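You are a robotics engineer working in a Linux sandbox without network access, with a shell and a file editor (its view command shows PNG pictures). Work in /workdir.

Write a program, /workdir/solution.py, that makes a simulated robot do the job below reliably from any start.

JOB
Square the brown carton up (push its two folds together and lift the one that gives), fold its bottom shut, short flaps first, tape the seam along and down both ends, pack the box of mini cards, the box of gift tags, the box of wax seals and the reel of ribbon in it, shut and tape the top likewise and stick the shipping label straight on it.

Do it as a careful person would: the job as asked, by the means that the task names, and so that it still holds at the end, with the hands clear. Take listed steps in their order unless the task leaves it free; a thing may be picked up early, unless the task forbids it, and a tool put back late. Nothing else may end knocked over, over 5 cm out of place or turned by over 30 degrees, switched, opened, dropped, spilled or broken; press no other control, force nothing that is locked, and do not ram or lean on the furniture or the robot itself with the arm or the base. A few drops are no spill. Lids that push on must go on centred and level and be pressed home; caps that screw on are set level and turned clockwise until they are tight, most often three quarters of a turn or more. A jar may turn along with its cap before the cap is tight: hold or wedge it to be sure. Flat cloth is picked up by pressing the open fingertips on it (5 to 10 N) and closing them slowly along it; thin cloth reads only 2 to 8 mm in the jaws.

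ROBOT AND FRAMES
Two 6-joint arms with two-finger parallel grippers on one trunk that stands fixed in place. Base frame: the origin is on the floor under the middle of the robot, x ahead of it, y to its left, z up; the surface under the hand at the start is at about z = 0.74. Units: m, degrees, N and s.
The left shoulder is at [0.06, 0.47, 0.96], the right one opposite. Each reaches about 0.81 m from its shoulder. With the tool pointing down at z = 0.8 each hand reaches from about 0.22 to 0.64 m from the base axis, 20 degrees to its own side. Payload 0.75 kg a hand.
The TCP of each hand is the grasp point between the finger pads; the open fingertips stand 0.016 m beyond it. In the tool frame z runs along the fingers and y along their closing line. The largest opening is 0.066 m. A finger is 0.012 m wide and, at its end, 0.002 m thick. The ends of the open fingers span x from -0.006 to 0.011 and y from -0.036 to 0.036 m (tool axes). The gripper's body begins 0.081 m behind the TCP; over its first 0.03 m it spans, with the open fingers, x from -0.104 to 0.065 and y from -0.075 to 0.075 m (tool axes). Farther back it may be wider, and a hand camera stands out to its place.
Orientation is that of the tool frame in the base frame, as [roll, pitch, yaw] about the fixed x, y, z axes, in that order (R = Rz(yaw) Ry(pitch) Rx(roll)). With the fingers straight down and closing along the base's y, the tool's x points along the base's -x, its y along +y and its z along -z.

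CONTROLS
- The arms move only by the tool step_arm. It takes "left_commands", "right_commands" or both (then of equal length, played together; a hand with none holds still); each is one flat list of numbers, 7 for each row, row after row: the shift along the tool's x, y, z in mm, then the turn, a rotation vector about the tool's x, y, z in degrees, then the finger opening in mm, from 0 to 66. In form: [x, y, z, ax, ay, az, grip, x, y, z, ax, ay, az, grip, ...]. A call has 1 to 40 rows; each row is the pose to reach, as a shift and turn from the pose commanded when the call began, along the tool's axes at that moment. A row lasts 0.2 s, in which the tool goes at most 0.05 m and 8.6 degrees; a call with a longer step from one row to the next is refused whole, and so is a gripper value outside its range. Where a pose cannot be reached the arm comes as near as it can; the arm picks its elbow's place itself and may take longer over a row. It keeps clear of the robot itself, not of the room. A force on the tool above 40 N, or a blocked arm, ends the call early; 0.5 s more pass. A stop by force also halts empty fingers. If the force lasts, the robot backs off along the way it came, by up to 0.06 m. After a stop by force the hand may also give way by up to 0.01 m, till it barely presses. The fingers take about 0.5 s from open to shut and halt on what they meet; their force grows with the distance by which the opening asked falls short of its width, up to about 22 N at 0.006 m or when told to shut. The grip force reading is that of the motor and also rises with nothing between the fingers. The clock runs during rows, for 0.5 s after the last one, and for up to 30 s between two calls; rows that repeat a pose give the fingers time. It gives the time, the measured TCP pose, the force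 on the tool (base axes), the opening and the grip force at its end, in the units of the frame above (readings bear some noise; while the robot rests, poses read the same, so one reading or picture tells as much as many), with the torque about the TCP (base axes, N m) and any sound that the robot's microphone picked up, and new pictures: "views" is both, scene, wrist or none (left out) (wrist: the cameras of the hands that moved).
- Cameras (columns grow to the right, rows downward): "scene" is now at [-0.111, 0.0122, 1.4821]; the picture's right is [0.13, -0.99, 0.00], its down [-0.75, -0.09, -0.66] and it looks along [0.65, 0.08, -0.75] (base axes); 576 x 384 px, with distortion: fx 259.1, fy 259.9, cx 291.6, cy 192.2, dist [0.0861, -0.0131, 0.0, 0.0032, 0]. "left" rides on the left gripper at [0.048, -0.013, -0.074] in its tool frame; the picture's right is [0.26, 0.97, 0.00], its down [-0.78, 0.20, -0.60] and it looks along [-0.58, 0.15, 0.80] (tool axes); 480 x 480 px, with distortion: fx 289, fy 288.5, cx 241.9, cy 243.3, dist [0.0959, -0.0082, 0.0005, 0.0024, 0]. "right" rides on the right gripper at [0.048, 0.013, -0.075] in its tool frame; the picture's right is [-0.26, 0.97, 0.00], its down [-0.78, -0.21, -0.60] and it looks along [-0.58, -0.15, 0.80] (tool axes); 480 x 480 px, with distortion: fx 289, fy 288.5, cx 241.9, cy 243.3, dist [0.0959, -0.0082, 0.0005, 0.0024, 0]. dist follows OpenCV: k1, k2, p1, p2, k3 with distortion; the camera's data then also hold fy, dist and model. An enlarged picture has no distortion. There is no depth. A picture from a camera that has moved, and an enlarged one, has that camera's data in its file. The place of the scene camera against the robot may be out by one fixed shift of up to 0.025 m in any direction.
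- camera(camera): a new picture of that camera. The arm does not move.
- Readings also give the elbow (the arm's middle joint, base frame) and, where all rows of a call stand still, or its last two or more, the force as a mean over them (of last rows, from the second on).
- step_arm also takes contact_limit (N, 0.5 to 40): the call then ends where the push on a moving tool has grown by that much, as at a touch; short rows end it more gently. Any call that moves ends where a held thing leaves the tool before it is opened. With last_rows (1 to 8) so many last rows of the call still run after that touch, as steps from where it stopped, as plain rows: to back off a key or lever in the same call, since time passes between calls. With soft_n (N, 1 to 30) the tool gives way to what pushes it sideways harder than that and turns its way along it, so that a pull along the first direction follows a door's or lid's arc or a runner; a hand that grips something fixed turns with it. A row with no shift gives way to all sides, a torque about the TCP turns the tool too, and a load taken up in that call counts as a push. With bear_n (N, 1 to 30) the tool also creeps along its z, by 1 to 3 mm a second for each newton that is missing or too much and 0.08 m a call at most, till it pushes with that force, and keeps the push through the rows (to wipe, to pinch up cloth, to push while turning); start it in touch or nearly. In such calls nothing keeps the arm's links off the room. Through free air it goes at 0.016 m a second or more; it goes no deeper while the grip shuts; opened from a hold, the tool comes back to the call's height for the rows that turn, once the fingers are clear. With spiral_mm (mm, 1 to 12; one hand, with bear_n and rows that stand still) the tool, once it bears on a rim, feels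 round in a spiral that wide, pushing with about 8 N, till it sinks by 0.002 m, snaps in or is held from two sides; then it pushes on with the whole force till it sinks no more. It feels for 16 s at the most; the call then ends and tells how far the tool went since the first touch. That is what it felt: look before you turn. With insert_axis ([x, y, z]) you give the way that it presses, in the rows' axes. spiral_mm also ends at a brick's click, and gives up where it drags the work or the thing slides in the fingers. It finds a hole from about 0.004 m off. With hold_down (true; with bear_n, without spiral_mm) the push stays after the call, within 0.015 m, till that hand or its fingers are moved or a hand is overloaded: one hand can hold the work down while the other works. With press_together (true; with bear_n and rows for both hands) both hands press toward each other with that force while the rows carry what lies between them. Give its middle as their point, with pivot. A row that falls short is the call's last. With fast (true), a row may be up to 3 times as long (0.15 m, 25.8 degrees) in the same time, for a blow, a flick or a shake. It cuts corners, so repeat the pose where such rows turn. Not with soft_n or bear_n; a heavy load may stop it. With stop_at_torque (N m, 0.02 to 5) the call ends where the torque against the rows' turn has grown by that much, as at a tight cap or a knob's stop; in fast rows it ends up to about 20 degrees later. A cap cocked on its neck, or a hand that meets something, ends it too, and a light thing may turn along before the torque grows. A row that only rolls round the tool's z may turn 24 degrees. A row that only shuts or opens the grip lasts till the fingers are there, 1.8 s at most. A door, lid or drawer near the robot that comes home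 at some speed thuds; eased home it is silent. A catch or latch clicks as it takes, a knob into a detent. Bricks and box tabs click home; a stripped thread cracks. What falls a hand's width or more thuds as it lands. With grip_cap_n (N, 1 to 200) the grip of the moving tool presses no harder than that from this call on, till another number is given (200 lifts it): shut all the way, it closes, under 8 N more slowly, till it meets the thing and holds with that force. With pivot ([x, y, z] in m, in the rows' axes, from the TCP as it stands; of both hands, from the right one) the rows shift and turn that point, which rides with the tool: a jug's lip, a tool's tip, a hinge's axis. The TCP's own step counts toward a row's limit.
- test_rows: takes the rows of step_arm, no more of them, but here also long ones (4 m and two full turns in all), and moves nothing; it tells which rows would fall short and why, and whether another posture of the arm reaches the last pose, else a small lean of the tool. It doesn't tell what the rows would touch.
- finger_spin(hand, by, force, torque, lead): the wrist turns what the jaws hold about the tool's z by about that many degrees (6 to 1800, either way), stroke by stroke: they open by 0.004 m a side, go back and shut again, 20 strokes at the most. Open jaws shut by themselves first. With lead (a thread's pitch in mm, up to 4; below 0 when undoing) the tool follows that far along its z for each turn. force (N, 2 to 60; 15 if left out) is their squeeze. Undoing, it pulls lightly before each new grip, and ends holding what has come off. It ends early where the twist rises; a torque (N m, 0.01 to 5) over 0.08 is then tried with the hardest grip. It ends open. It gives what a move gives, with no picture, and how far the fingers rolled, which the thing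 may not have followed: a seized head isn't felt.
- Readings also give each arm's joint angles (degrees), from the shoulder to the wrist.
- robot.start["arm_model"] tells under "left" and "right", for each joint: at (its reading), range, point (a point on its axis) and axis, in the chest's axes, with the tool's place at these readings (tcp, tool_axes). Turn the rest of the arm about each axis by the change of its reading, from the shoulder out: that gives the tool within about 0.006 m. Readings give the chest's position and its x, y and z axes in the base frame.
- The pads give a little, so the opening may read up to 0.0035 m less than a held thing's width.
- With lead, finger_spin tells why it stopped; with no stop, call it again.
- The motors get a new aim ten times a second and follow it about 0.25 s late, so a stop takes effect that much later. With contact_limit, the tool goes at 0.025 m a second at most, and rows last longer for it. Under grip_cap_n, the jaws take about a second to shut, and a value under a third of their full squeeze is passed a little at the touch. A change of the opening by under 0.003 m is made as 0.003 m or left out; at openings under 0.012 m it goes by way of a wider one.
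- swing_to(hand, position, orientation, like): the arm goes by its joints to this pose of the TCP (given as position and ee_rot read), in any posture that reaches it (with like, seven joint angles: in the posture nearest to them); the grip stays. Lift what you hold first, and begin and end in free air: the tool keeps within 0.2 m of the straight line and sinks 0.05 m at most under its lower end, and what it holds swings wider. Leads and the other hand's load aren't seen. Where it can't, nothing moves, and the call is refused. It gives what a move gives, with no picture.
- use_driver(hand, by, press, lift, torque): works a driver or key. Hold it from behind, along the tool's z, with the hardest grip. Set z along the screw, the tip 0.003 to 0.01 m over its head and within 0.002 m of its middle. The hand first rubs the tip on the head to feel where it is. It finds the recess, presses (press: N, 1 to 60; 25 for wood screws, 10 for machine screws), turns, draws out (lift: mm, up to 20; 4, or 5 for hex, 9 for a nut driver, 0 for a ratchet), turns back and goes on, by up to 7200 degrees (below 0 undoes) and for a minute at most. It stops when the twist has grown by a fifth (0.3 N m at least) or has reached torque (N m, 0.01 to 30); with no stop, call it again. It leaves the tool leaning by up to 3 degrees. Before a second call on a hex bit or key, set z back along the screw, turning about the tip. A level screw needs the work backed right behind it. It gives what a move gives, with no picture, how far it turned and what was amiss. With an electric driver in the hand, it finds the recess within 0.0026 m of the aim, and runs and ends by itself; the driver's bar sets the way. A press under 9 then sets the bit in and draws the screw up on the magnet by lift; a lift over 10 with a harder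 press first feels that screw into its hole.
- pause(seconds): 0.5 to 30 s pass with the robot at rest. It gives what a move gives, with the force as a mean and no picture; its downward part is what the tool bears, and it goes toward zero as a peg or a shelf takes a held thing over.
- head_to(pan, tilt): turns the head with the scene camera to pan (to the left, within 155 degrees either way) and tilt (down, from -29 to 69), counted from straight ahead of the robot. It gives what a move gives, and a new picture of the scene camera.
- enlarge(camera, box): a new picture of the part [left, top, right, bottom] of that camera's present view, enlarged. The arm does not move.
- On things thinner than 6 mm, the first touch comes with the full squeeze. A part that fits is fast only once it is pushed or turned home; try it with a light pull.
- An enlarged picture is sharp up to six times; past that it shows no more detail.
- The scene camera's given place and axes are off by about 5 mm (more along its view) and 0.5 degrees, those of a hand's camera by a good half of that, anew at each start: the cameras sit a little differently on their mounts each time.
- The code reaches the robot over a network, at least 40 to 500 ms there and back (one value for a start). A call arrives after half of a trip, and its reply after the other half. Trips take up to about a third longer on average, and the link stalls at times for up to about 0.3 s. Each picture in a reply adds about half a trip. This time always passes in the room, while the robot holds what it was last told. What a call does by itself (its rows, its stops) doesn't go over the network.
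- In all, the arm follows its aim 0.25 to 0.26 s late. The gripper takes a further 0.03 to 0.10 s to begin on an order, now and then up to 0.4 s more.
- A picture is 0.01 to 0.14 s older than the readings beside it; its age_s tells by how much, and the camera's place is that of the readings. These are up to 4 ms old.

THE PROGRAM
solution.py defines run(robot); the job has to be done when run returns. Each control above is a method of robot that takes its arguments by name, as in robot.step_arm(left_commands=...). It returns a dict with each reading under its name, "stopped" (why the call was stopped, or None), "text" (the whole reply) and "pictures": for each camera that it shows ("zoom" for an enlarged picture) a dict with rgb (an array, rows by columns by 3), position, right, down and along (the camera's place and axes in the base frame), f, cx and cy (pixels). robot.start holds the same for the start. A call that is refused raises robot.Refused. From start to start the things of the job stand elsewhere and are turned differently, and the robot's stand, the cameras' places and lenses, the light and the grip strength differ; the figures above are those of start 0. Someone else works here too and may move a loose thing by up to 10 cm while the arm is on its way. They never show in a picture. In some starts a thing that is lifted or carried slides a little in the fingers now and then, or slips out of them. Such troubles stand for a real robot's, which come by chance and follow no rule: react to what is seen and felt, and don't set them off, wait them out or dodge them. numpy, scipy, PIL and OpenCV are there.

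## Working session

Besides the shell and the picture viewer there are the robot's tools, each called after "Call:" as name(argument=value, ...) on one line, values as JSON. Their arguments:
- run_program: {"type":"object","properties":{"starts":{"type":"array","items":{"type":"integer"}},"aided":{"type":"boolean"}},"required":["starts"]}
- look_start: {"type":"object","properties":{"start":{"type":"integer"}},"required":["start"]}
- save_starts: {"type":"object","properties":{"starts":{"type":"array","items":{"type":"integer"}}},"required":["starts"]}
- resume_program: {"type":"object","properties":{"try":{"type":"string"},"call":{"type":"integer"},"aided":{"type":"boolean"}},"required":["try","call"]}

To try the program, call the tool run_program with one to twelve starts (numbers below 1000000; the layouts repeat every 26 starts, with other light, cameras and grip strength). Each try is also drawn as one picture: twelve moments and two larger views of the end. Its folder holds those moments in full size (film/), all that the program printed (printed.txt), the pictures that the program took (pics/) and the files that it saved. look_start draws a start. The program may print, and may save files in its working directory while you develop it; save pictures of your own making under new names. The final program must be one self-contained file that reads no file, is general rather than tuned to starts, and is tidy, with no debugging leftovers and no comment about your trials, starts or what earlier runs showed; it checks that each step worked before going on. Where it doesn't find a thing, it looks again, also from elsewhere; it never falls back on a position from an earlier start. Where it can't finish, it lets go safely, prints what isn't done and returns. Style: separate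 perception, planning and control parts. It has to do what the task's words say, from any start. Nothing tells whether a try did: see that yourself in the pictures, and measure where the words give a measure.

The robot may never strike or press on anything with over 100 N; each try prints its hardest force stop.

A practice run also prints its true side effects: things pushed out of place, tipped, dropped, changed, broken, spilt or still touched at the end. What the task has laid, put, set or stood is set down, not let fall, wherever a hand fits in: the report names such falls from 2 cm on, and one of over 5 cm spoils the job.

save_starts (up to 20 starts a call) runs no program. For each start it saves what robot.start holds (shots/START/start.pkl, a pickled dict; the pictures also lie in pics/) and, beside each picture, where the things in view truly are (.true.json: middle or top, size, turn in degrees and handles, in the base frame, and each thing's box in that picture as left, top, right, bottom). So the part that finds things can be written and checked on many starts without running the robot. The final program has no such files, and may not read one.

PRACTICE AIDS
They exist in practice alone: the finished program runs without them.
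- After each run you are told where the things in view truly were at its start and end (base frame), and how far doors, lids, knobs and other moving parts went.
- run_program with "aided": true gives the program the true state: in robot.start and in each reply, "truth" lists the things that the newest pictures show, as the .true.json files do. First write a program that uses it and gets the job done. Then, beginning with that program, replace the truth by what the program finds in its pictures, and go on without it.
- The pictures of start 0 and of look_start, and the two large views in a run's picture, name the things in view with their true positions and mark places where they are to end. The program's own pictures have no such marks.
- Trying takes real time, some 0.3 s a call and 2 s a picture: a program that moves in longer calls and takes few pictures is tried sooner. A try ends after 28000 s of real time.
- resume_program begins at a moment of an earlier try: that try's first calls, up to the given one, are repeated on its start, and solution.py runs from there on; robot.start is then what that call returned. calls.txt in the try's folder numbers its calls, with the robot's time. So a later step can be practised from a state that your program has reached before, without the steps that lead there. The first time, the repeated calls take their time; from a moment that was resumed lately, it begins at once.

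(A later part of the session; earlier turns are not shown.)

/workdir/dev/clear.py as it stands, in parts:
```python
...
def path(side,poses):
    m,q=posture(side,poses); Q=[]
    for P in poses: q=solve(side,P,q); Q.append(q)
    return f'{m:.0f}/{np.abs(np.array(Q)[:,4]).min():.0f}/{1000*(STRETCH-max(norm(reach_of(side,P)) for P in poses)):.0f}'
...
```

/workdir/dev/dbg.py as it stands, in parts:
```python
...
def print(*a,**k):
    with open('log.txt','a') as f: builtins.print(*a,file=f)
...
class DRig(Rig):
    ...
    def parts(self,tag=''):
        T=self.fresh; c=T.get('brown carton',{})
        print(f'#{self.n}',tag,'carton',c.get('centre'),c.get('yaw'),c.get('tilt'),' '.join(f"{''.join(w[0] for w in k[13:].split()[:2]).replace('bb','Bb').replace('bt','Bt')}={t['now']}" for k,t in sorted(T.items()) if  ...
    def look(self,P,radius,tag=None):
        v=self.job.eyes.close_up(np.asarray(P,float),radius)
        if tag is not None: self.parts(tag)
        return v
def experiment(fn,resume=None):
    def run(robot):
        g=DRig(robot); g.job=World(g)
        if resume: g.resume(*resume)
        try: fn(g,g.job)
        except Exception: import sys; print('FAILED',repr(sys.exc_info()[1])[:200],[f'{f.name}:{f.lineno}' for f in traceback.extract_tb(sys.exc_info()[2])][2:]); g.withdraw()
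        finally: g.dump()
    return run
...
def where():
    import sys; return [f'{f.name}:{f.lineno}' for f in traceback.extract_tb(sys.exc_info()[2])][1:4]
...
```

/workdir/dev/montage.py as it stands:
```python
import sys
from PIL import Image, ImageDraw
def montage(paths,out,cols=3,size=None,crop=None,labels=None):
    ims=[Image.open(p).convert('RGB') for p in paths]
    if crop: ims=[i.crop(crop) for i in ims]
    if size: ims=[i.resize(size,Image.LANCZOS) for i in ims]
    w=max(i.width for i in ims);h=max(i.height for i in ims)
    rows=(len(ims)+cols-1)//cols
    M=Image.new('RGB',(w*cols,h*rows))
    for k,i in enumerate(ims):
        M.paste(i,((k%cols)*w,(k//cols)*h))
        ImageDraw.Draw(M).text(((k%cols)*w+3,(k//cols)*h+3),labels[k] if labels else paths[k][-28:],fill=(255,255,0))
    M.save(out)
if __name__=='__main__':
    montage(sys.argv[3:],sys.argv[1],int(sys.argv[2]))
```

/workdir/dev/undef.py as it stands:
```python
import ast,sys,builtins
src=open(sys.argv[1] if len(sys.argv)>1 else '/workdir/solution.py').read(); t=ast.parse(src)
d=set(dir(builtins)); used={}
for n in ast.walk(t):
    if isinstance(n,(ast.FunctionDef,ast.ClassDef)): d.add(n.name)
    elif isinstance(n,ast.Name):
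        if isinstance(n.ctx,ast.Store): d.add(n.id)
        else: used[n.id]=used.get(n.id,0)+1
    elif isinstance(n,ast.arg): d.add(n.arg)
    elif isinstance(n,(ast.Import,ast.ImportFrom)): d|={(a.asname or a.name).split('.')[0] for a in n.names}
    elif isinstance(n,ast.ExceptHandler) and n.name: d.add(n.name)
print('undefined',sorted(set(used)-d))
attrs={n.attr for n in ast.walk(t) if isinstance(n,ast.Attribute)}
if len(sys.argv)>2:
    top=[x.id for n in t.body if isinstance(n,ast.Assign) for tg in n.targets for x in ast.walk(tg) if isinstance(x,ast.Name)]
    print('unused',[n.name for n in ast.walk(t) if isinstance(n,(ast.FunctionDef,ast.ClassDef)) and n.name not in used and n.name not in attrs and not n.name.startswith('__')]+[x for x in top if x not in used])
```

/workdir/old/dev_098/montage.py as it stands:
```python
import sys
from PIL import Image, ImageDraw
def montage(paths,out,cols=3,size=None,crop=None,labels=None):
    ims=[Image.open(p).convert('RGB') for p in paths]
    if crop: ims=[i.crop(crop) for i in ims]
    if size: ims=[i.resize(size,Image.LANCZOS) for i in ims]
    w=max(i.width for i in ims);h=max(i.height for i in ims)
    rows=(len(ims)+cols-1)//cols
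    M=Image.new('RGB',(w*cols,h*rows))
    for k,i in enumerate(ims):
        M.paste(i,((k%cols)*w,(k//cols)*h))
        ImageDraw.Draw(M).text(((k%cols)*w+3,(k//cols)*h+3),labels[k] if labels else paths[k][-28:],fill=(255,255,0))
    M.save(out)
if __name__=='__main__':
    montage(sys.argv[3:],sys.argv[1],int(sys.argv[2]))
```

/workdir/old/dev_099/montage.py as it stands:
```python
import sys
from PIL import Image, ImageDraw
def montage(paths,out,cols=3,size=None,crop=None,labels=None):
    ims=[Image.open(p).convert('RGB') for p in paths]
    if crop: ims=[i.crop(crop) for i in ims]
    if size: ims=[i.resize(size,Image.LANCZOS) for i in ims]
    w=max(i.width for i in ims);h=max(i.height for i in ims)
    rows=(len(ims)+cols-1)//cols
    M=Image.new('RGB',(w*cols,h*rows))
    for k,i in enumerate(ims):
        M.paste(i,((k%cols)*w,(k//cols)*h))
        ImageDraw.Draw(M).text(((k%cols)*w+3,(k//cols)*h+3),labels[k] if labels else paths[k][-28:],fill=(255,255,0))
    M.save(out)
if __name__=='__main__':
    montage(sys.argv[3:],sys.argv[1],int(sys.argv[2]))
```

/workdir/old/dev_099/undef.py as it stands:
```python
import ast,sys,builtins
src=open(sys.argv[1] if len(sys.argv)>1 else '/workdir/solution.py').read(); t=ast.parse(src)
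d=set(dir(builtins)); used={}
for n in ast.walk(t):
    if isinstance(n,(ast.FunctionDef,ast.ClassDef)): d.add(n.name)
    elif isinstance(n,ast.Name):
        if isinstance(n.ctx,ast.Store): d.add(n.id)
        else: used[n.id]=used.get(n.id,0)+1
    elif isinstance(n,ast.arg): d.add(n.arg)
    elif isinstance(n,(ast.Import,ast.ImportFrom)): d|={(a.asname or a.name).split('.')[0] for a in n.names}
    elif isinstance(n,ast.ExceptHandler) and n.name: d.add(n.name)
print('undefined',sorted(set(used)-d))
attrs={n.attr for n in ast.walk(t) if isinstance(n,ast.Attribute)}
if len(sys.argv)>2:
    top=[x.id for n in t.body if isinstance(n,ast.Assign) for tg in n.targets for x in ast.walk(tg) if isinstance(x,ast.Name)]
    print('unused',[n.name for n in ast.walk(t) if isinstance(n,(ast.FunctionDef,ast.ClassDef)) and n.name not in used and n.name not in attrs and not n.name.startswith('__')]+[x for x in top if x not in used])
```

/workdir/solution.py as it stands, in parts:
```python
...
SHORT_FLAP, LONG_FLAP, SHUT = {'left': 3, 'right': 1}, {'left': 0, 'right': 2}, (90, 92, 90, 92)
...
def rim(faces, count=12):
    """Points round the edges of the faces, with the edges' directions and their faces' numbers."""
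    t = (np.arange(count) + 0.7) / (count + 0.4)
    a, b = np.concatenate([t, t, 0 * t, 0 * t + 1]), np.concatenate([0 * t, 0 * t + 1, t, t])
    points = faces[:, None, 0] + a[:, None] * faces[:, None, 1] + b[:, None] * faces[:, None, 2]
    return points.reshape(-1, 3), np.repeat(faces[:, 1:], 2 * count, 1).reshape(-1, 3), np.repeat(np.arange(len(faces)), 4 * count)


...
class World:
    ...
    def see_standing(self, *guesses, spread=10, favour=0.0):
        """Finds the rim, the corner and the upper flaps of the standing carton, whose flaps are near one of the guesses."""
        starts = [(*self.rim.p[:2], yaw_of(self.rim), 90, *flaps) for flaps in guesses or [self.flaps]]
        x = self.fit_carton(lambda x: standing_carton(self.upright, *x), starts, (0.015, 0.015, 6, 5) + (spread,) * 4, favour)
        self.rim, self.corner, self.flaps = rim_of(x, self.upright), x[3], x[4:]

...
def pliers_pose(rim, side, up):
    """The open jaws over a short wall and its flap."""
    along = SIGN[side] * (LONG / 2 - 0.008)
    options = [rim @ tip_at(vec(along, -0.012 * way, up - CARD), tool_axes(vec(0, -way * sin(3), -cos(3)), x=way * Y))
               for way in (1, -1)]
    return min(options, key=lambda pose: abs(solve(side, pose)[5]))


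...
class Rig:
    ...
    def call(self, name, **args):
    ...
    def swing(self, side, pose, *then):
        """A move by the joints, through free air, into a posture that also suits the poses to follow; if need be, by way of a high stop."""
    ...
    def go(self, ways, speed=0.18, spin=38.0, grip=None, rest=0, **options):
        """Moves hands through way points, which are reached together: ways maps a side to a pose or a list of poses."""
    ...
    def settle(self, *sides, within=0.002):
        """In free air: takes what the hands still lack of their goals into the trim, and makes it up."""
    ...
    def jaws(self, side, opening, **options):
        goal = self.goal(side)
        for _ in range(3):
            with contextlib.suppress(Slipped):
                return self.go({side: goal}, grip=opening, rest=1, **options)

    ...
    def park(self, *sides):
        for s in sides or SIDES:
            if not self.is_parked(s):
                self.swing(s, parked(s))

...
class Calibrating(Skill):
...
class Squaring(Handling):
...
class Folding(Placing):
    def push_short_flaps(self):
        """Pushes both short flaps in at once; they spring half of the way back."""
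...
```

```bash
cd /workdir && awk '/^class Taping/,/^class Turning/' dev/job.py | grep -v "#D$"; sed -n 660,690p dev/job.py; cd runs/102_start105/pics; python3 /workdir/dev/montage.py /tmp/m.png 3 582_zoom.png 596_zoom.png 609_zoom.png 610_zoom.png 626_zoom.png 692_zoom.png; python3 -c "
from PIL import Image
i=Image.open('/tmp/m.png'); print(i.size); i.thumbnail((1700,1700)); i.save('/tmp/m.png')"
```

```text
class Taping(Folding):
    def __init__(self, world):
        super().__init__(world)
        self.home, self.grip, self.depth = None, None, 0.0

    def pick_gun(self):
        rig, world = self.rig, self.world
        for _ in range(3):
            gun = world.see_gun()
            way = [gun_lifted(gun, rise, 80 - 0.35 * rise) for rise in range(0, 41, 10)]
            way += [Pose(way[-1].p + up * Z, gun.R @ pointing(56, 0)) for up in (0.06, 0.17)]
            rig.swing('right', way[0].shifted(0.15 * Z), *way)
            rig.go({'right': way[0].shifted(0.05 * Z)}, grip=44)
            rig.settle('right')
            if norm(find_gun(world.eyes.close_up(gun.p, 0.2), gun.p)[1] @ ROLL - gun @ ROLL) < 0.005:
                rig.go({'right': way[0]}, speed=0.05)
                rig.jaws('right', 0)
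                if abs(rig.width('right') - 0.022) < 0.004:
                    if self.home is None or norm(gun.p - self.home.p) > 0.03:
                        self.home = gun
                    return rig.go({'right': way[1:]}, speed=0.1)
                rig.jaws('right', 44)
            rig.go({'right': way[0].shifted(0.15 * Z)})
            rig.park('right')
        raise Trouble('the tape gun could not be taken')

    def swing_gun(self):
        """Tilts the hand until the gun has swung to the angle that suits taping."""
        pitch = 27
        for _ in range(4):
            self.rig.go({'right': gun_shown(pitch)}, spin=25)
            angle = self.world.see_grip()[1]
            if not 3 < angle < 39:
                break
            pitch = max(pitch + angle - 43, -12)
        self.rig.go({'right': gun_shown(90 - angle)}, spin=25)
        self.grip, angle = self.world.see_grip()
        if not 33 < angle < 58:
            raise Trouble('the tape gun does not sit well in the hand')

    def put_gun(self):
        """Stands the gun on its nose where that lay, and lets it swing down between the fingers."""
        rig = self.rig
        for _ in range(3):
            with contextlib.suppress(Stopped):
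                if rig.goal('right').p[2] < 1.09:
                    rig.go({'right': raised('right', rig.goal('right'), 1.1)}, speed=0.08)
        rig.go({'right': [gun_shown(pitch) for pitch in (60, 100, 62)]}, spin=30)
        grip, angle = self.world.see_grip()
        top = np.clip(angle + 50, 25, 75)
        way = [gun_lifted(self.home, top * t, 78 + (top - angle - 78) * t, grip @ PINCH) for t in np.linspace(1, 0, 15)]
        rig.go({'right': [way[0].shifted(0.1 * Z), way[0].shifted(0.02 * Z)]}, spin=25)
        rig.settle('right')
        rig.go({'right': [pose.shifted(-0.002 * Z) for pose in way]}, speed=0.08, spin=25)
        rig.jaws('right', 44)
        rig.go({'right': way[-1].shifted(0.12 * Z)}, speed=0.12)
        rig.park('right')

    def roller_to(self, *places, **options):
        """Moves the gun through these places, and tells what was heard on the way."""
        self.rig.heard = ''
        self.rig.go({'right': [gun_pose(self.world.rim, *place) @ self.grip for place in places]}, **options)
        return self.rig.heard

    def roller_height(self, hand):
        """How high the roller's axle is above the carton's upper face, with the hand at this pose."""
        return (hand @ self.grip.inv() @ ROLLER - self.world.rim.p)[2] - CARD

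    def roll(self, along):
        """Rolls along the seam. Tells whether tape was heard to come off the roll; if not, the roller bears down harder from then on."""
        heard = self.roller_to((along, -self.depth, *ON_SEAM), speed=0.028)
        if 'rip' not in heard and self.depth < 0.03:
            self.depth += 0.01
            self.roller_to((along, -self.depth, *ON_SEAM), speed=0.028)
        return 'rip' in heard and 'snap' not in heard

    def climb_edge(self, lag):
        """Takes the roller from the near wall on to the flaps. Tells whether the tape has come along in one piece."""
        self.depth = 0.012
        for up, along in ((0.021 + lag, -0.089), (0.028 + lag, -0.0855), (0.035 + lag, -0.082)):
            self.roller_to((-0.088, 0.008 + lag), (-0.088, up), speed=0.02, spin=10, rest=1)
            heard = self.roller_to((along - 0.001, up), (along, -self.depth, *ON_SEAM), speed=0.025)
            if self.roller_height(self.rig.pose('right')) > 0:
                return 'snap' not in heard and (self.roll(-0.052) or self.roll(-0.036))
        raise Trouble('the tape gun does not get over the edge')

    def tape_near_end(self):
        """Rolls the tape up the near wall and over its edge, pressing harder each time, until it is heard to come off the roll."""
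        rig, square = self.rig, (0, 0, 88.5 - self.world.corner, 0)
        self.roller_to((0, 0.05, 3, -0.11), (-0.15, 0.05, 3, -0.06), (-0.14, 0.015, *square), (-0.13, -0.056, *square))
        rig.settle('right')
        for bend in (8, 12, 16, 19):
            self.roller_to((-0.112, -0.056, *square), (-0.104, -0.056, *square, bend), speed=0.04, spin=12)
            if 'rip' in self.roller_to((-0.104, -0.03, *square, bend + 1), speed=0.02):
                lag = np.clip(self.roller_height(rig.goal('right')) - self.roller_height(rig.pose('right')), 0, 0.014)
                self.roller_to((-0.104, -0.013 + lag, *square, bend + 3), speed=0.02)
                if self.climb_edge(lag) or bend > 12:
                    return
                self.roller_to((-0.06, 0.035), (-0.135, 0.035), (-0.135, 0, *square), speed=0.08)
            self.roller_to((-0.12, -0.03, *square), speed=0.04, spin=12)
        raise Trouble('the tape does not stick')

    def tape_along(self):
        """Rolls the tape along the seam, after the left hand has made way."""
        rig, rim = self.rig, self.world.rim
        over = [hold_pose(rim, 0.045, 0, 0.02), hold_pose(rim, 0.03, 0.06, 0.03, -70), hold_pose(rim, 0, 0.055, 0.02, -75)]
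        rig.go({'left': over}, speed=0.08)
        rig.go({'left': hold_pose(rim, 0, 0.055, -0.03, -75)}, speed=0.05)
        for along in (0.01, 0.055, 0.1):
            self.roll(along)

    def tape_far_end(self):
        """Presses the tape to the far wall, harder until it is heard, rolls it down, and tilts the gun until its blade cuts."""
        turn = 92.5 - self.world.corner
        self.roller_to((0.104, -0.008), (0.104, 0.016), speed=0.03)
        self.roller_to((0.11, 0.018, 20), (0.118, 0.018, 45), (0.128, 0.014, 70, 0, turn), (0.126, -0.002, 70, 0, turn),
                       speed=0.04, spin=20)
        self.rig.settle('right', within=0.003)
        for along, up in ((0.093, -0.001), (0.083, 0.002), (0.073, 0.005)):
            if 'rip' in self.roller_to((along, up, 70, 0, turn), speed=0.025):
                break
        self.roller_to((along, -0.03, 70, 0, turn), speed=0.02)
        self.roller_to((0.1, -0.04, 45, 0, turn), (0.1, -0.046, 28, 0, turn), speed=0.03, spin=18)
        self.roller_to((0.145, -0.046, 25, 0, turn), (0.16, 0.08, 3), speed=0.06, spin=20)

    def seal(self):
        rig, world = self.rig, self.world
        world.see_standing(world.flaps, SHUT, *((a, 92, b, 92) for a, b in itertools.product((-50, 0, 45), repeat=2)), favour=0.02)
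        self.centre(TAPING_SITE, 0.013)
        self.fold_long_flaps()
        self.pick_gun()
        try:
            self.swing_gun()
            self.tape_near_end()
            self.tape_along()
            self.tape_far_end()
        finally:
            if rig.holds('right'):
                self.put_gun()
        rig.go({'left': [rig.goal('left').shifted(0.06 * Z), hold_pose(world.rim, 0, 0.07, 0.08, -75)]})
        rig.park('left')
        world.see_standing(SHUT, (45, 92, 45, 92), spread=3)
        if min(world.flaps) < 85:
            raise Trouble('the tape does not hold the flaps')

    def run(self):
        for _ in range(3):
            self.persist(self.seal, 4)
            if self.world.see_tape() > 0.03:
                return
        raise Flaw('the tape does not run down both ends')


class Turning(Placing):

    def run(self):
        if self.persist(self.stick) > 8:
            raise Flaw('the label sticks askew')


def stages(world):
    folding, taping = Folding(world), Taping(world)
    return [('getting ready', Calibrating(world)), ('squaring the carton', Squaring(world)),
            ('folding the short bottom flaps', folding), ('shutting and taping the bottom', taping),
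            ('turning the carton upright', Turning(world)), ('packing', Packing(world)),
            ('folding the short top flaps', folding), ('shutting and taping the top', taping), ('labelling', Labelling(world))]


def run(robot):
    rig = Rig(robot)
    todo = stages(World(rig))
    while todo:
        name, skill = todo[0]
        try:
            skill.run()
        except Flaw as flaw:
            print('Not well done: %s (%s).' % (name, flaw))
        except Exception as trouble:
            rig.withdraw()
            print('Stopped (%s). Not done: %s.' % (trouble, ', '.join(name for name, _ in todo)))
            return
        del todo[0]
    print('The carton is packed, taped and labelled.')


(1728, 768)
```

View /tmp/m.png

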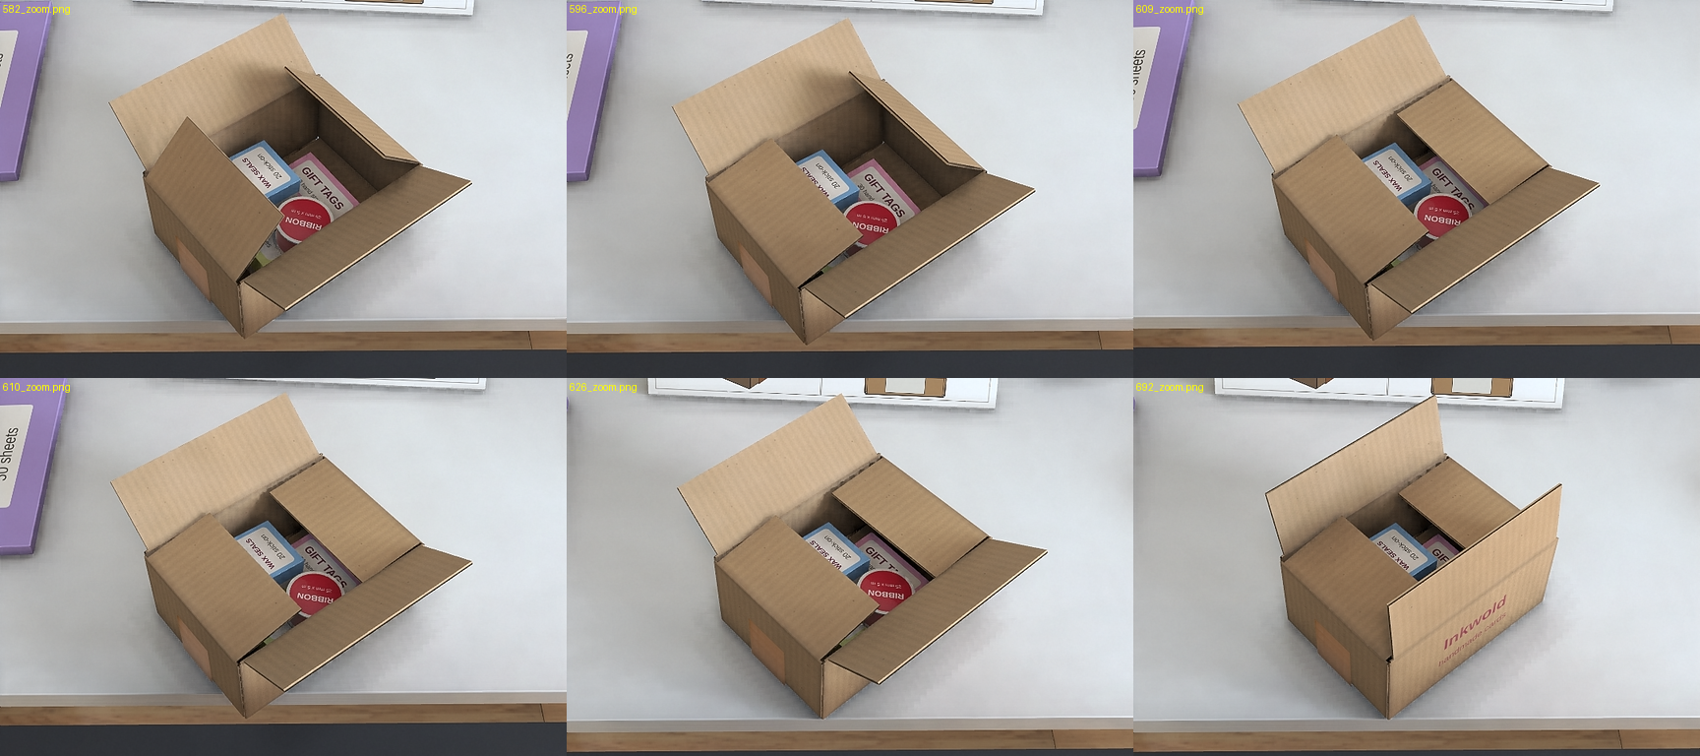

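```bash
cd /workdir && cat dev/mk.sh; cat exp/wq.py; grep -n "def \|^class " dev/dbg.py; grep -n -A14 "def parts\|def experiment" dev/dbg.py | head -70; grep -n -B1 -A12 "def jaws\|def withdraw" dev/motion.py
```

```text
#!/bin/bash
# usage: mk.sh experiment.py
cd /workdir; cat dev/base.py dev/camera.py dev/shapes.py dev/find.py dev/plan.py dev/motion.py dev/eyes.py dev/world.py dev/job.py dev/dbg.py "$@" > solution.py; python3 -m py_compile solution.py; python3 -m pyflakes solution.py 2>/dev/null | grep undefined
exit 0
def tape_note(S,tag,s=0.0,radius=0.19):
    J=S.world; g=J.rig; G0=g.pose('right')@S.grip.inv()
    print(f'#{g.n} {tag} kin roller {mm(J.rim.inv()@(G0@ROLLER)-CARD*Z)} w {g.width("right")} F {(J.rim.R.T@g.force("right")).round(0).tolist()}')
def carry_note(J,tag): pass
def label_note(J,tag=''):
    g=J.rig; t=g.fresh.get('shipping label')
    if tag=='end':
        try:
            C,w=true_carton(g); top=level(*C.p[:2],J.rim.p[2]+CARD,yaw_of(C))
            print(f'#{g.n}',tag,'label in top',mm(top.inv()@np.array(t['centre'])),'yaw',round(wrap(t['yaw']+90-yaw_of(C),180),1),'tilt',t['tilt'],t['foot_top_z'])
        except Exception as e: print(f'#{g.n}',tag,'label: no truth')
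def whole(g,J):
    names='calibrate square short tape turn pack short2 tape2 label'.split(); steps=[(n,s.run) for n,(_,s) in zip(names,stages(J))]
    for name,step in steps:
        print(f'=== {name} from call {g.n} t={g.last["t"]}')
        try: step()
        except Flaw as f: print('FLAW',f)
        g.dump(False)
run=experiment(whole)
4:def print(*a,**k):
6:def truth_of(reply):
8:def f3(v): return np.round(np.asarray(v,float),4).tolist()
9:def mm(v): return np.round(1000*np.asarray(v,float),1).tolist()
10:def pack(o):
17:def unpack(o):
26:class DRig(Rig):
28:    def __init__(self, robot):
31:    def resume(self,run,call):
35:    def snap(self):
39:    def dump(self,say=True):
42:    def call(self,name,**a):
57:    def play(self,tracks,**o):
62:    def show(self,tag='',sides=('left','right')):
66:    def parts(self,tag=''):
69:    def look(self,P,radius,tag=None):
73:def experiment(fn,resume=None):
74:    def run(robot):
81:def true_carton(g):
96:def where():
98:def note(J,tag,x,share,more=''):
106:def true_gun(g,guess):
108:    def f(x):
112:def gun_note(g,tag,psi=40):
118:def tape_note(S,tag,s=0.0,radius=0.19):
127:def peek(g,J,s=0.103):
131:def goods_note(J):
135:def label_note(J,tag=''):
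142:def carry_note(J,tag):
148:def whole(g,J,first=None,last=None):
66:    def parts(self,tag=''):
67-        T=self.fresh; c=T.get('brown carton',{})
68-        print(f'#{self.n}',tag,'carton',c.get('centre'),c.get('yaw'),c.get('tilt'),' '.join(f"{''.join(w[0] for w in k[13:].split()[:2]).replace('bb','Bb').replace('bt','Bt')}={t['now']}" for k,t in sorted(T.items()) if 'now' in t and (t['now']>2 or t['now']<-2)))
69-    def look(self,P,radius,tag=None):
70-        v=self.job.eyes.close_up(np.asarray(P,float),radius)
71-        if tag is not None: self.parts(tag)
72-        return v
73:def experiment(fn,resume=None):
74-    def run(robot):
75-        g=DRig(robot); g.job=World(g)
76-        if resume: g.resume(*resume)
77-        try: fn(g,g.job)
78-        except Exception: import sys; print('FAILED',repr(sys.exc_info()[1])[:200],[f'{f.name}:{f.lineno}' for f in traceback.extract_tb(sys.exc_info()[2])][2:]); g.withdraw()
79-        finally: g.dump()
80-    return run
81-def true_carton(g):
82-    """frame at the body's centre: x left->right wall, y toward the front wall, z toward the top"""
83-    T=g.fresh; c=T['brown carton']; F=np.array(c['centre'])
84-    ax=lambda n: unit(T['brown carton '+n]['axis']) if 'brown carton '+n in T else None
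85-    ez=None
86-    for n,s in (('left wall',-1),('back wall',-1),('right wall',-1)):
87-        if ax(n) is not None: ez=s*ax(n); break
139-
140:    def jaws(self, side, opening, **options):
141-        goal = self.goal(side)
142-        for _ in range(3):
143-            with contextlib.suppress(Slipped):
144-                return self.go({side: goal}, grip=opening, rest=1, **options)
145-
146-    def is_parked(self, side):
147-        return norm(self.goal(side).p - parked(side).p) < 0.01
148-
149-    def park(self, *sides):
150-        for s in sides or SIDES:
151-            if not self.is_parked(s):
152-                self.swing(s, parked(s))
153-
154:    def withdraw(self):
155-        """Sets down what the hands hold, and takes them up and out of the way."""
156-        for s in SIDES:
157-            if self.holds(s):
158-                with contextlib.suppress(Trouble):
159-                    self.go({s: self.goal(s).shifted((TABLE + 0.01 - self.tip(s)[2]) * Z)}, speed=0.025, contact_limit=14)
160-                with contextlib.suppress(Trouble):
161-                    self.jaws(s, 1000 * self.width(s) + 12)
162-        for s in SIDES[::-1]:
163-            clear = backed(self.goal(s), 0.03)
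164-            with contextlib.suppress(Trouble):
165-                if clear.p[2] < 1.0:
166-                    self.go({s: [clear, raised(s, clear, 1.04)]}, speed=0.1)
```

```bash
cd /workdir && cp solution.py old/final_102.py && cat > exp/b1.py <<'E'
def creep(g,J):
    Calibrating(J).run(); Squaring(J).run(); S=Folding(J); S.push_short_flaps()
    def crease(side,opening,hold):
        flap=SHORT_FLAP[side]
        g.swing(side, pliers_pose(J.rim, side, 0.1))
        g.go({side: pliers_pose(J.rim, side, 0.06)}, grip=46)
        g.settle(side)
        g.go({side: pliers_pose(J.rim, side, -0.036)}, speed=0.05)
        for o in (opening+4, opening, opening): g.jaws(side,o)
        if hold: g.call('pause',seconds=hold)
        g.look(J.rim.p,0.2,f'held {side} {opening} {hold}')
        g.jaws(side,46)
        g.go({side: pliers_pose(J.rim, side, 0.1)}, speed=0.1)
        g.park(side)
        J.see_standing(*(np.where(np.arange(4) == flap, angle, J.flaps) for angle in (92, 46)), favour=0.075)
        g.parts('rest'); print('   seen',J.flaps.round(1))
    for hold in (0,0,10,30): crease('left',34,hold)
    crease('right',15,12)
    g.call('pause',seconds=30); g.look(J.rim.p,0.2,'later')
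run=experiment(creep)
E
dev/mk.sh exp/b1.py; python3 dev/undef.py
```

```text
undefined []
```

Call:
run_program(starts=[114], aided=true)

```text
start 114: the program ran to its end; ended at 400 s after 215 calls; force stops 0; side effects: none; picture: runs/103_start114/film.png
truly, at the start (base frame, m): brown carton middle [0.486, 0.057, 0.741], turned -105.0 degrees; box of mini cards middle [0.465, 0.256, 0.757], turned 179.0 degrees; brown carton inside top [0.443, 0.069, 0.813], turned -105.0 degrees; box of gift tags middle [0.465, 0.365, 0.754], turned -52.0 degrees; box of wax seals middle [0.593, 0.339, 0.755], turned 84.0 degrees; reel of ribbon middle [0.587, 0.23, 0.754], turned 47.0 degrees; shipping label middle [0.673, -0.165, 0.815], turned -84.0 degrees; brown carton back bottom flap middle [0.367, -0.055, 0.75], turned to 0.0 degrees (shut 90.0, open 0.0); brown carton back wall middle [0.45, -0.078, 0.75], turned to 178.0 degrees (shut 90.0, open 0.0); brown carton front bottom flap middle [0.404, 0.08, 0.741], turned to 0.0 degrees (shut 90.0, open 0.0); brown carton left bottom flap middle [0.415, 0.108, 0.747], turned to 0.0 degrees (shut 90.0, open 0.0); brown carton back top flap middle [0.532, -0.1, 0.75], turned to 0.0 degrees (shut 90.0, open 0.0); brown carton left wall middle [0.494, 0.087, 0.747], turned to 2.0 degrees (shut 90.0, open 0.0); brown carton front top flap middle [0.569, 0.035, 0.741], turned to 0.0 degrees (shut 90.0, open 0.0); brown carton left top flap middle [0.573, 0.065, 0.747], turned to 0.0 degrees (shut 90.0, open 0.0); pack of tissue paper middle [0.585, 0.55, 0.748], turned 2.0 degrees
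truly, at the end (base frame, m): brown carton middle [0.291, -0.069, 0.86], turned -31.0 degrees; box of mini cards middle [0.465, 0.265, 0.757], turned 171.0 degrees; brown carton inside top [0.329, -0.008, 0.905], turned -31.0 degrees; box of gift tags middle [0.465, 0.365, 0.754], turned -52.0 degrees; box of wax seals middle [0.593, 0.339, 0.755], turned 84.0 degrees; reel of ribbon middle [0.587, 0.23, 0.754], turned 47.0 degrees; shipping label middle [0.673, -0.165, 0.815], turned -84.0 degrees; brown carton front bottom flap middle [0.292, -0.069, 0.946], turned to 0.2 degrees (shut 90.0, open 0.0); brown carton back bottom flap middle [0.372, 0.05, 0.946], turned to -0.5 degrees (shut 90.0, open 0.0); brown carton left bottom flap middle [0.274, 0.024, 0.91], turned to 84.7 degrees (shut 90.0, open 0.0); brown carton left wall middle [0.245, 0.043, 0.86], turned to 87.3 degrees (shut 90.0, open 0.0); brown carton right bottom flap middle [0.389, -0.043, 0.904], turned to 95.1 degrees (shut 90.0, open 0.0)
truly, parts that move: brown carton back bottom flap turns from 90 (shut) to 0 (open) degrees: 0 at the start, -9.7 to 0.2 on the way, -0.5 at the end; brown carton back wall turns from 90 (shut) to 0 (open) degrees: 178 at the start, 45 to 178 on the way, 92.7 at the end; brown carton front bottom flap turns from 90 (shut) to 0 (open) degrees: 0 at the start, 0 to 0.2 on the way, 0.2 at the end; brown carton left bottom flap turns from 90 (shut) to 0 (open) degrees: 0 at the start, 0 to 140.8 on the way, 84.7 at the end; brown carton back top flap turns from 90 (shut) to 0 (open) degrees: 0 at the start, -0.4 to 1 on the way, 0.7 at the end; brown carton left wall turns from 90 (shut) to 0 (open) degrees: 2 at the start, 2 to 135 on the way, 87.3 at the end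; brown carton front top flap turns from 90 (shut) to 0 (open) degrees: 0 at the start, 0 to 1.5 on the way, 0.7 at the end; brown carton left top flap turns from 90 (shut) to 0 (open) degrees: 0 at the start, 0 to 1.4 on the way, 1.2 at the end
```

```bash
cd /workdir && grep -A1 "held\|rest\|later" runs/103_start114/log.txt | cut -c1-200
```

```text
#152 held left 34 0 carton [0.291, -0.081, 0.86] -48.0 87 bw=92.4 lb=139.7 lw=87.6 rb=46.7
#156 standing [0.3494, -0.0289] [-45.8, 93.0, 1.6, 46.6, -0.8, 89.5] 0.76 [0.76, 0.79] TRUE 0.3439 -0.0301 -46.2 87.2 lb=79.3 rb=46.5
#156 rest carton [0.29, -0.077, 0.86] -46.0 90 lb=79.3 lw=87.2 rb=46.5 rw=87.2
   seen [ 1.6 46.6 -0.8 89.5]
#166 held left 34 0 carton [0.284, -0.078, 0.859] -44.0 87 bw=93.2 lb=139.7 lw=86.8 rb=46.5
#170 standing [0.3382, -0.0213] [-40.8, 93.4, 1.0, 46.1, -0.9, 98.5] 0.78 [0.78, 0.78] TRUE 0.3337 -0.0226 -41.3 87.2 lb=96.3 rb=46.4
#170 rest carton [0.284, -0.074, 0.86] -41.0 90 lb=96.3 lw=87.2 rb=46.4 rw=87.2
   seen [ 1.  46.1 -0.9 98.5]
#180 held left 34 10 carton [0.275, -0.075, 0.858] -40.0 86 bw=93.1 lb=140.8 lw=86.9 rb=46.4
#184 standing [0.327, -0.0155] [-36.3, 93.5, 0.5, 45.8, -0.9, 98.2] 0.76 [0.76, 0.77] TRUE 0.3231 -0.0166 -36.4 87.2 lb=96.4 rb=46.4
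#184 rest carton [0.278, -0.072, 0.86] -36.0 90 lb=96.4 lw=87.2 rb=46.4 rw=87.2
   seen [ 0.5 45.8 -0.9 98.2]
#194 held left 34 30 carton [0.27, -0.074, 0.858] -35.0 86 bw=93.1 lb=139.3 lw=86.9 rb=46.3
#198 standing [0.3214, -0.0117] [-34.0, 93.6, 0.3, 45.7, -0.8, 95.7] 0.73 [0.73, 0.72] TRUE 0.3168 -0.0127 -34.0 87.2 lb=92.7 rb=46.3
#198 rest carton [0.274, -0.07, 0.86] -34.0 90 lb=92.7 lw=87.2 rb=46.3
   seen [ 0.3 45.7 -0.8 95.7]
  #205 step_arm stopped=stopped in row 1 (right hand): the held thing left the tool; the commanded pose is now the []
#209 held right 15 12 carton [0.276, -0.07, 0.858] -31.0 86 bw=92.8 lb=84.8 rb=158.9 rw=87.2
#213 standing [0.337, -0.0085] [-31.3, 93.2, 0.8, 93.7, -0.9, 92.0] 0.73 [0.73, 0.64] TRUE 0.3311 -0.0098 -31.5 87.3 lb=84.7 rb=95.1
#213 rest carton [0.291, -0.069, 0.86] -31.0 90 lb=84.7 lw=87.3 rb=95.1
   seen [ 0.8 93.7 -0.9 92. ]
#215 later carton [0.291, -0.069, 0.86] -31.0 90 lb=84.7 lw=87.3 rb=95.1
wall 597 s, sim 399.6 calls 215
```

```bash
cd /workdir; ls runs/102_start106/film; for s in 106 107; do ls runs/102_start$s/pics | grep png | tail -12 | tr '\n' ' '; echo; done; python3 - <<'E'
import sys,glob; sys.path.insert(0,'dev')
from PIL import Image, ImageDraw
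def sheet(run,starts,out):
    W=Image.new('RGB',(4*450,300*((len(starts)+1)//2)))
    for k,s in enumerate(starts):
        d=f'runs/{run}_start{s}/pics/'
        z=sorted(glob.glob(d+'*_zoom.png'))[-1]; r=sorted(glob.glob(d+'*_right.png'))
        x,y=(k%2)*900,(k//2)*300
        W.paste(Image.open(z).convert('RGB').resize((450,300)),(x,y))
        W.paste(Image.open(r[-1]).convert('RGB').crop((0,40,480,360)).resize((450,300)),(x+450,y))
        ImageDraw.Draw(W).text((x+3,y+3),str(s),fill=(255,0,0))
    W.save(out)
sheet(102,range(106,116),'/tmp/m.png')
E
```

```text
00_0s.png
01_75s.png
02_152s.png
03_247s.png
04_361s.png
05_416s.png
06_556s.png
07_772s.png
08_971s.png
09_1133s.png
10_1201s.png
11_1274s.png
683_zoom.png 684_zoom.png 687_right.png 690_zoom.png 691_scene.png 692_zoom.png 693_scene.png 694_zoom.png 695_scene.png 696_zoom.png 727_zoom.png 728_zoom.png 
644_zoom.png 645_zoom.png 649_right.png 651_zoom.png 652_scene.png 653_zoom.png 654_scene.png 655_zoom.png 656_scene.png 657_zoom.png 689_zoom.png 690_zoom.png 
```

View /tmp/m.png

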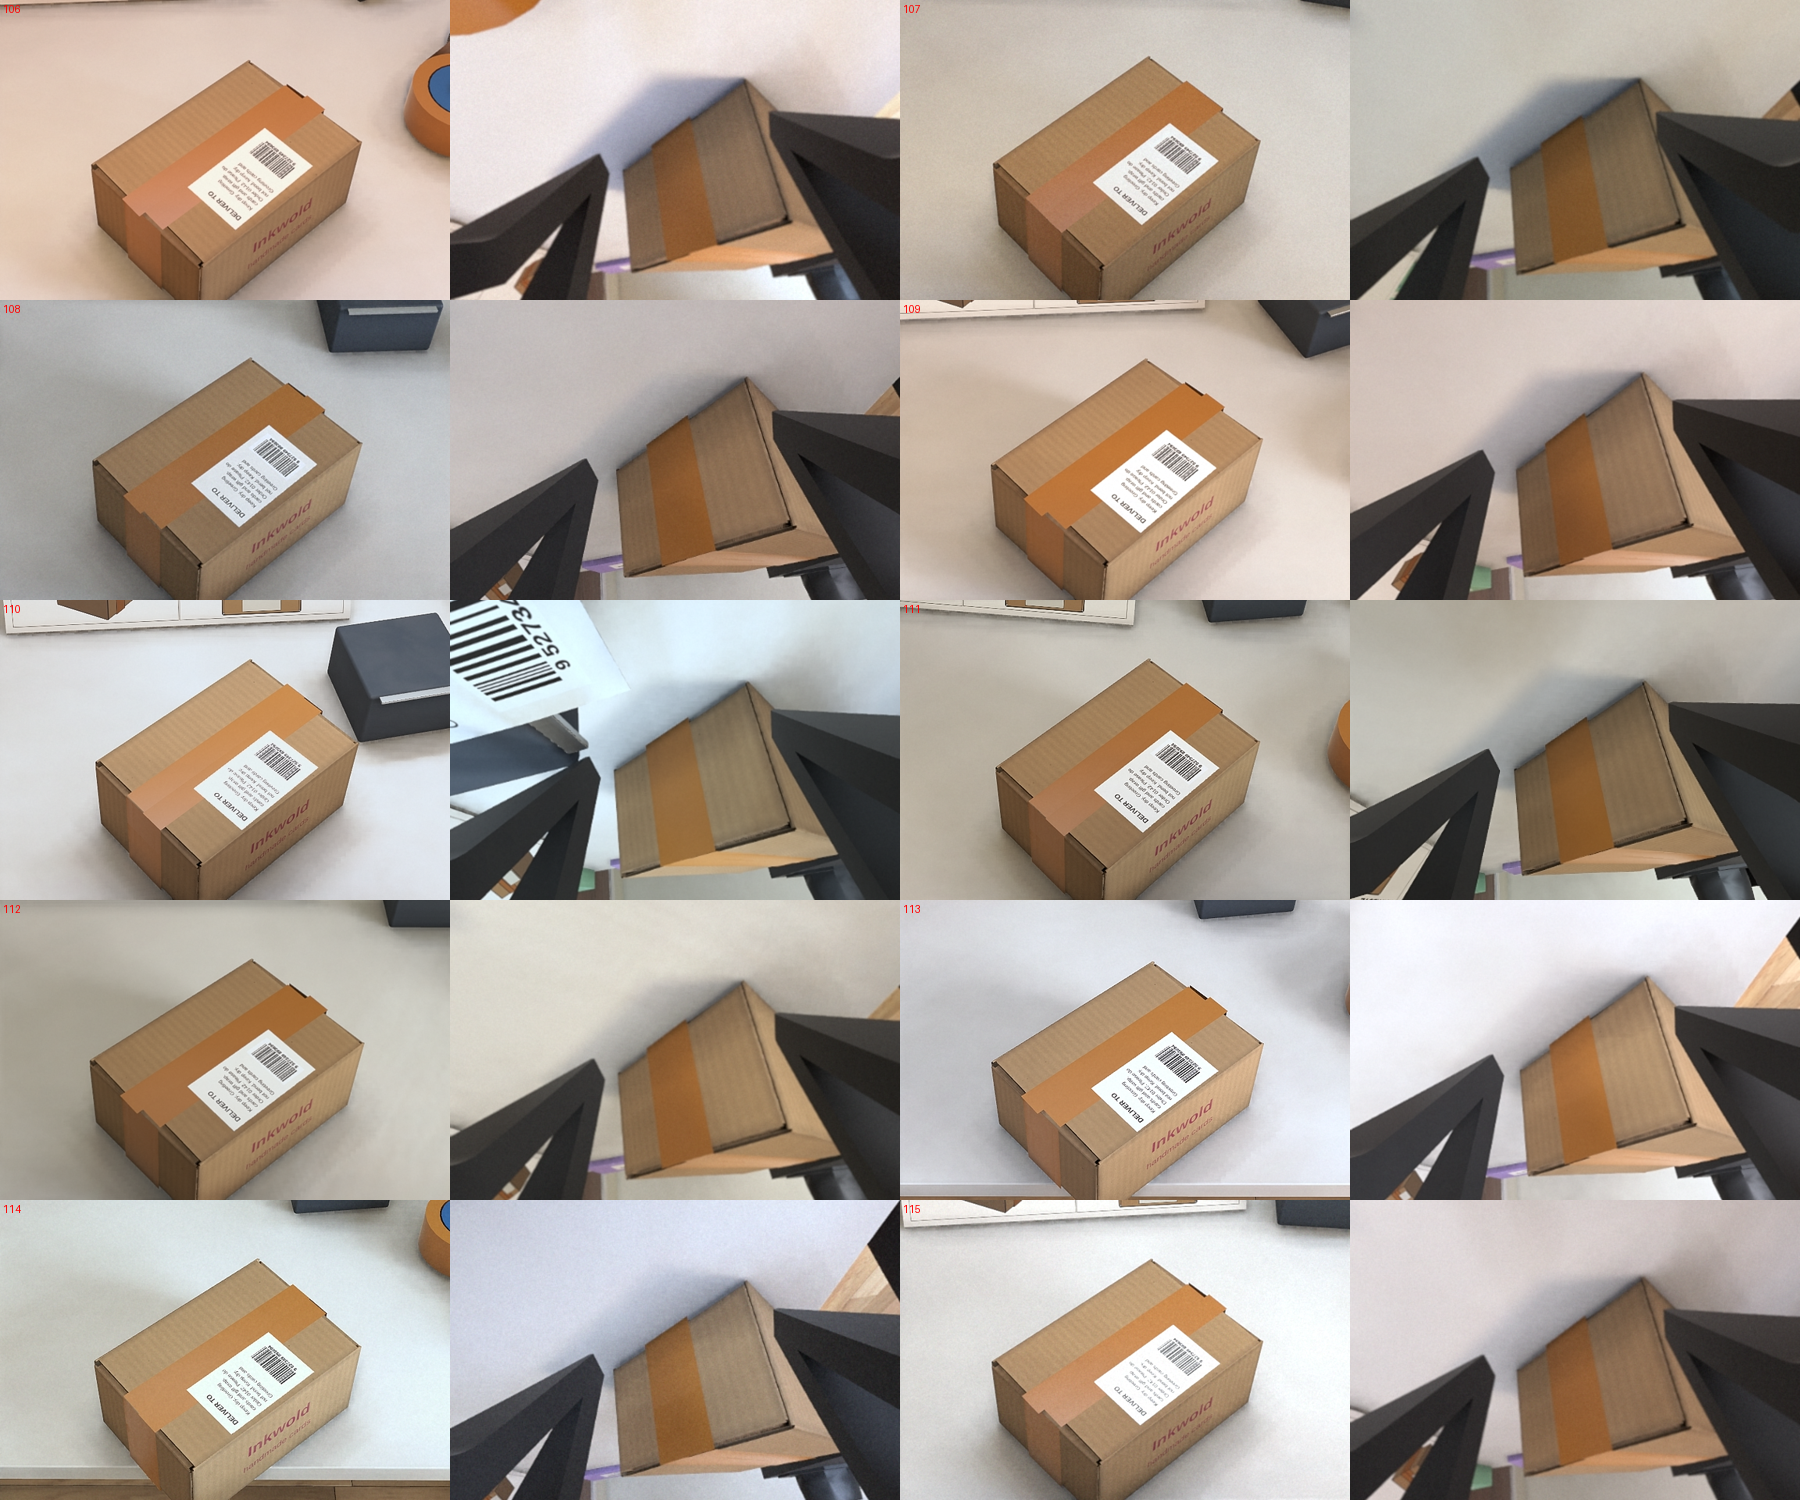

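```bash
cd /workdir && sed -n 149,256p dev/job.py | grep -v "#D$"; grep -n -i "stop" runs/102_start115/calls.txt | head; head -3 runs/102_start115/calls.txt; grep -n "hue_like" dev/*.py | cut -c1-150
```

```text
        """Pushes the two folds of the flat carton together, and lifts the one that gives."""
        rig, front, lift = self.rig, self.world.front, next(self.lifts)
        self.reach_folds(fold_pose(front, 0, -0.012, lift), 73)
        rig.go({'right': fold_pose(front, 0, -0.003, lift)}, speed=0.04)
        rig.settle('right', within=0.0012)
        rig.go({'right': [fold_pose(front, 0, 0.007, lift), fold_pose(front, 0, 0.016, lift + 0.003)]}, speed=0.03)
        rig.go({'right': [fold_pose(front, *step) for step in ((7, 0.017), (10, 0.024), (15, 0.03))]}, speed=0.04)
        self.world.see_lying(3, 24, 36, 48)
        if self.world.corner < 20:
            raise Trouble('the fold does not rise')

    def meet_fold(self):
        """Sets the fingertips on the raised fold of a carton that has sprung part of the way back."""
        front, angle = self.world.front, self.world.corner + 1.4 + 400 * next(self.lifts)
        self.reach_folds(lift_pose(front, angle, SHORT + 0.02), 73)
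        self.rig.settle('right', within=0.0012)
        self.rig.go({'right': [lift_pose(front, angle, SHORT + 0.002), lift_pose(front, angle + 1.2, SHORT - 0.01)]}, speed=0.03)

    def sweep(self, angles):
        """Takes the fold round through these angles, bearing on it no harder than is needed to keep the carton down."""
        for angle in angles:
            self.rig.go({'right': lift_pose(self.world.front, angle, self.radius)}, speed=0.055)
            self.radius = max(self.radius + max(0.0004 * (norm(self.rig.force('right')) - 22), -0.003), FACE)

    def raise_walls(self):
        rig, world = self.rig, self.world
        self.radius = max(radius_of(world.front, rig.pose('right')) - 0.005, FACE)
        self.sweep(np.arange(64, world.corner + 3, -8)[::-1])
        world.see_lying(52, 64)
        if world.corner < 56:
            raise Trouble('the walls do not rise')
        rig.go({'left': stop_pose(world.front, -0.002, 0, 38)})

    def bend_creases(self):
        """Swings the walls past square, and holds them there for so long that they stay square."""
        rig, world, angle = self.rig, self.world, WIDEST + 2
        self.sweep((72, 82, 92))
        world.see_lying(80, 92)
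        if world.corner < 83:
            raise Trouble('the walls do not follow the hand')
        self.sweep((102, 112, 122))
        rig.go({'left': [stop_pose(world.front, 0.05, 0.03, 38), stop_pose(world.front, 0.11, 0.15, 38)]})
        world.see_lying(112, 124)
        for _ in range(3):
            self.sweep([angle])
            world.see_lying(124, 135)
            if world.corner > WIDEST - 1:
                break
            angle += min(1 + WIDEST - world.corner, 6)
        rig.call('pause', seconds=5)
        back = [lift_pose(world.front, a, self.radius + 0.008) for a in np.linspace(angle - 5, 70, 7)]
        rig.go({'right': back + [lift_pose(world.front, 45, 0.22), lift_pose(world.front, 45, 0.22).shifted(0.08 * Z)]}, speed=0.12)
        rig.park('right', 'left')
        world.see_lying(78, 90)

    def square(self):
        world = self.world
        try:
            if world.front is not None:
                world.see_lying()
        except Trouble:
            world.front = None
        if world.front is None or world.corner < 7:
            self.make_room()
            self.lift_fold()
            self.raise_walls()
        elif world.corner < 62:
            self.meet_fold()
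            self.raise_walls()
        elif world.corner < 88:
            self.reach_folds(lift_pose(world.front, world.corner - 14), 38)
            self.radius = FACE
        if world.corner < 88:
            self.bend_creases()
        if world.corner < 88:
            raise Trouble('the carton does not stay square')

    def stand_up(self):
        """Takes the squared carton by a flap and stands it upside down on the site."""
        rig, world = self.rig, self.world
        self.square()
        start = lying_carton(*world.front.p[:2], yaw_of(world.front), world.corner).pose
        poses = standing_up(start.shifted(SHORT / 2 * cos(world.corner) * start.R[:, 0]), SITE)
        before, way, after = pinch_ways(poses)
        rig.swing('left', *before, *way)
        rig.go({'left': before[1:]}, grip=45)
        rig.settle('left')
        rig.go({'left': way[0]}, speed=0.08)
        rig.jaws('left', 0)
        if not rig.holds('left'):
            raise Trouble('the flap is not between the fingers')
        rig.go({'left': way[1:]}, speed=0.1)
        rig.settle('left')
        rig.go({'left': after[0]}, speed=0.04)
        rig.jaws('left', 30)
        rig.go({'left': after[1:]})
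        rig.park('left')
        world.expect_standing(SITE, upright=False)
        world.see_standing(spread=4)

    def run(self):
        self.persist(self.stand_up, 10)


1 2.1 s swing_to
2 3.8 s swing_to
3 5.2 s head_to
dev/camera.py:62:def hue_like(colours, hue, strength):
dev/find.py:65:        return find_shape(view, floor + size[2], lambda c: hue_like(c, hue, strength), disc(size[0] / 2 - border), border, [0], near)
dev/find.py:66:    return find_shape(view, floor + size[2], lambda c: -hue_like(c, hue, strength), oblong(*(size[:2] - 2 * border)), border,
dev/find.py:110:        return hue_like(colours, 178, 0.4)
dev/find.py:112:    score, core = find_shape(view, GUN_HEIGHT + 0.025, lambda c: (blue(c) - hue_like(c, 3, 0.45)) / 2, disc(0.0375), 0.012, [0], near)
dev/find.py:134:    blue, orange = hue_like(view.colours, 178, 0.3), hue_like(view.colours, 0, 0.75)
```

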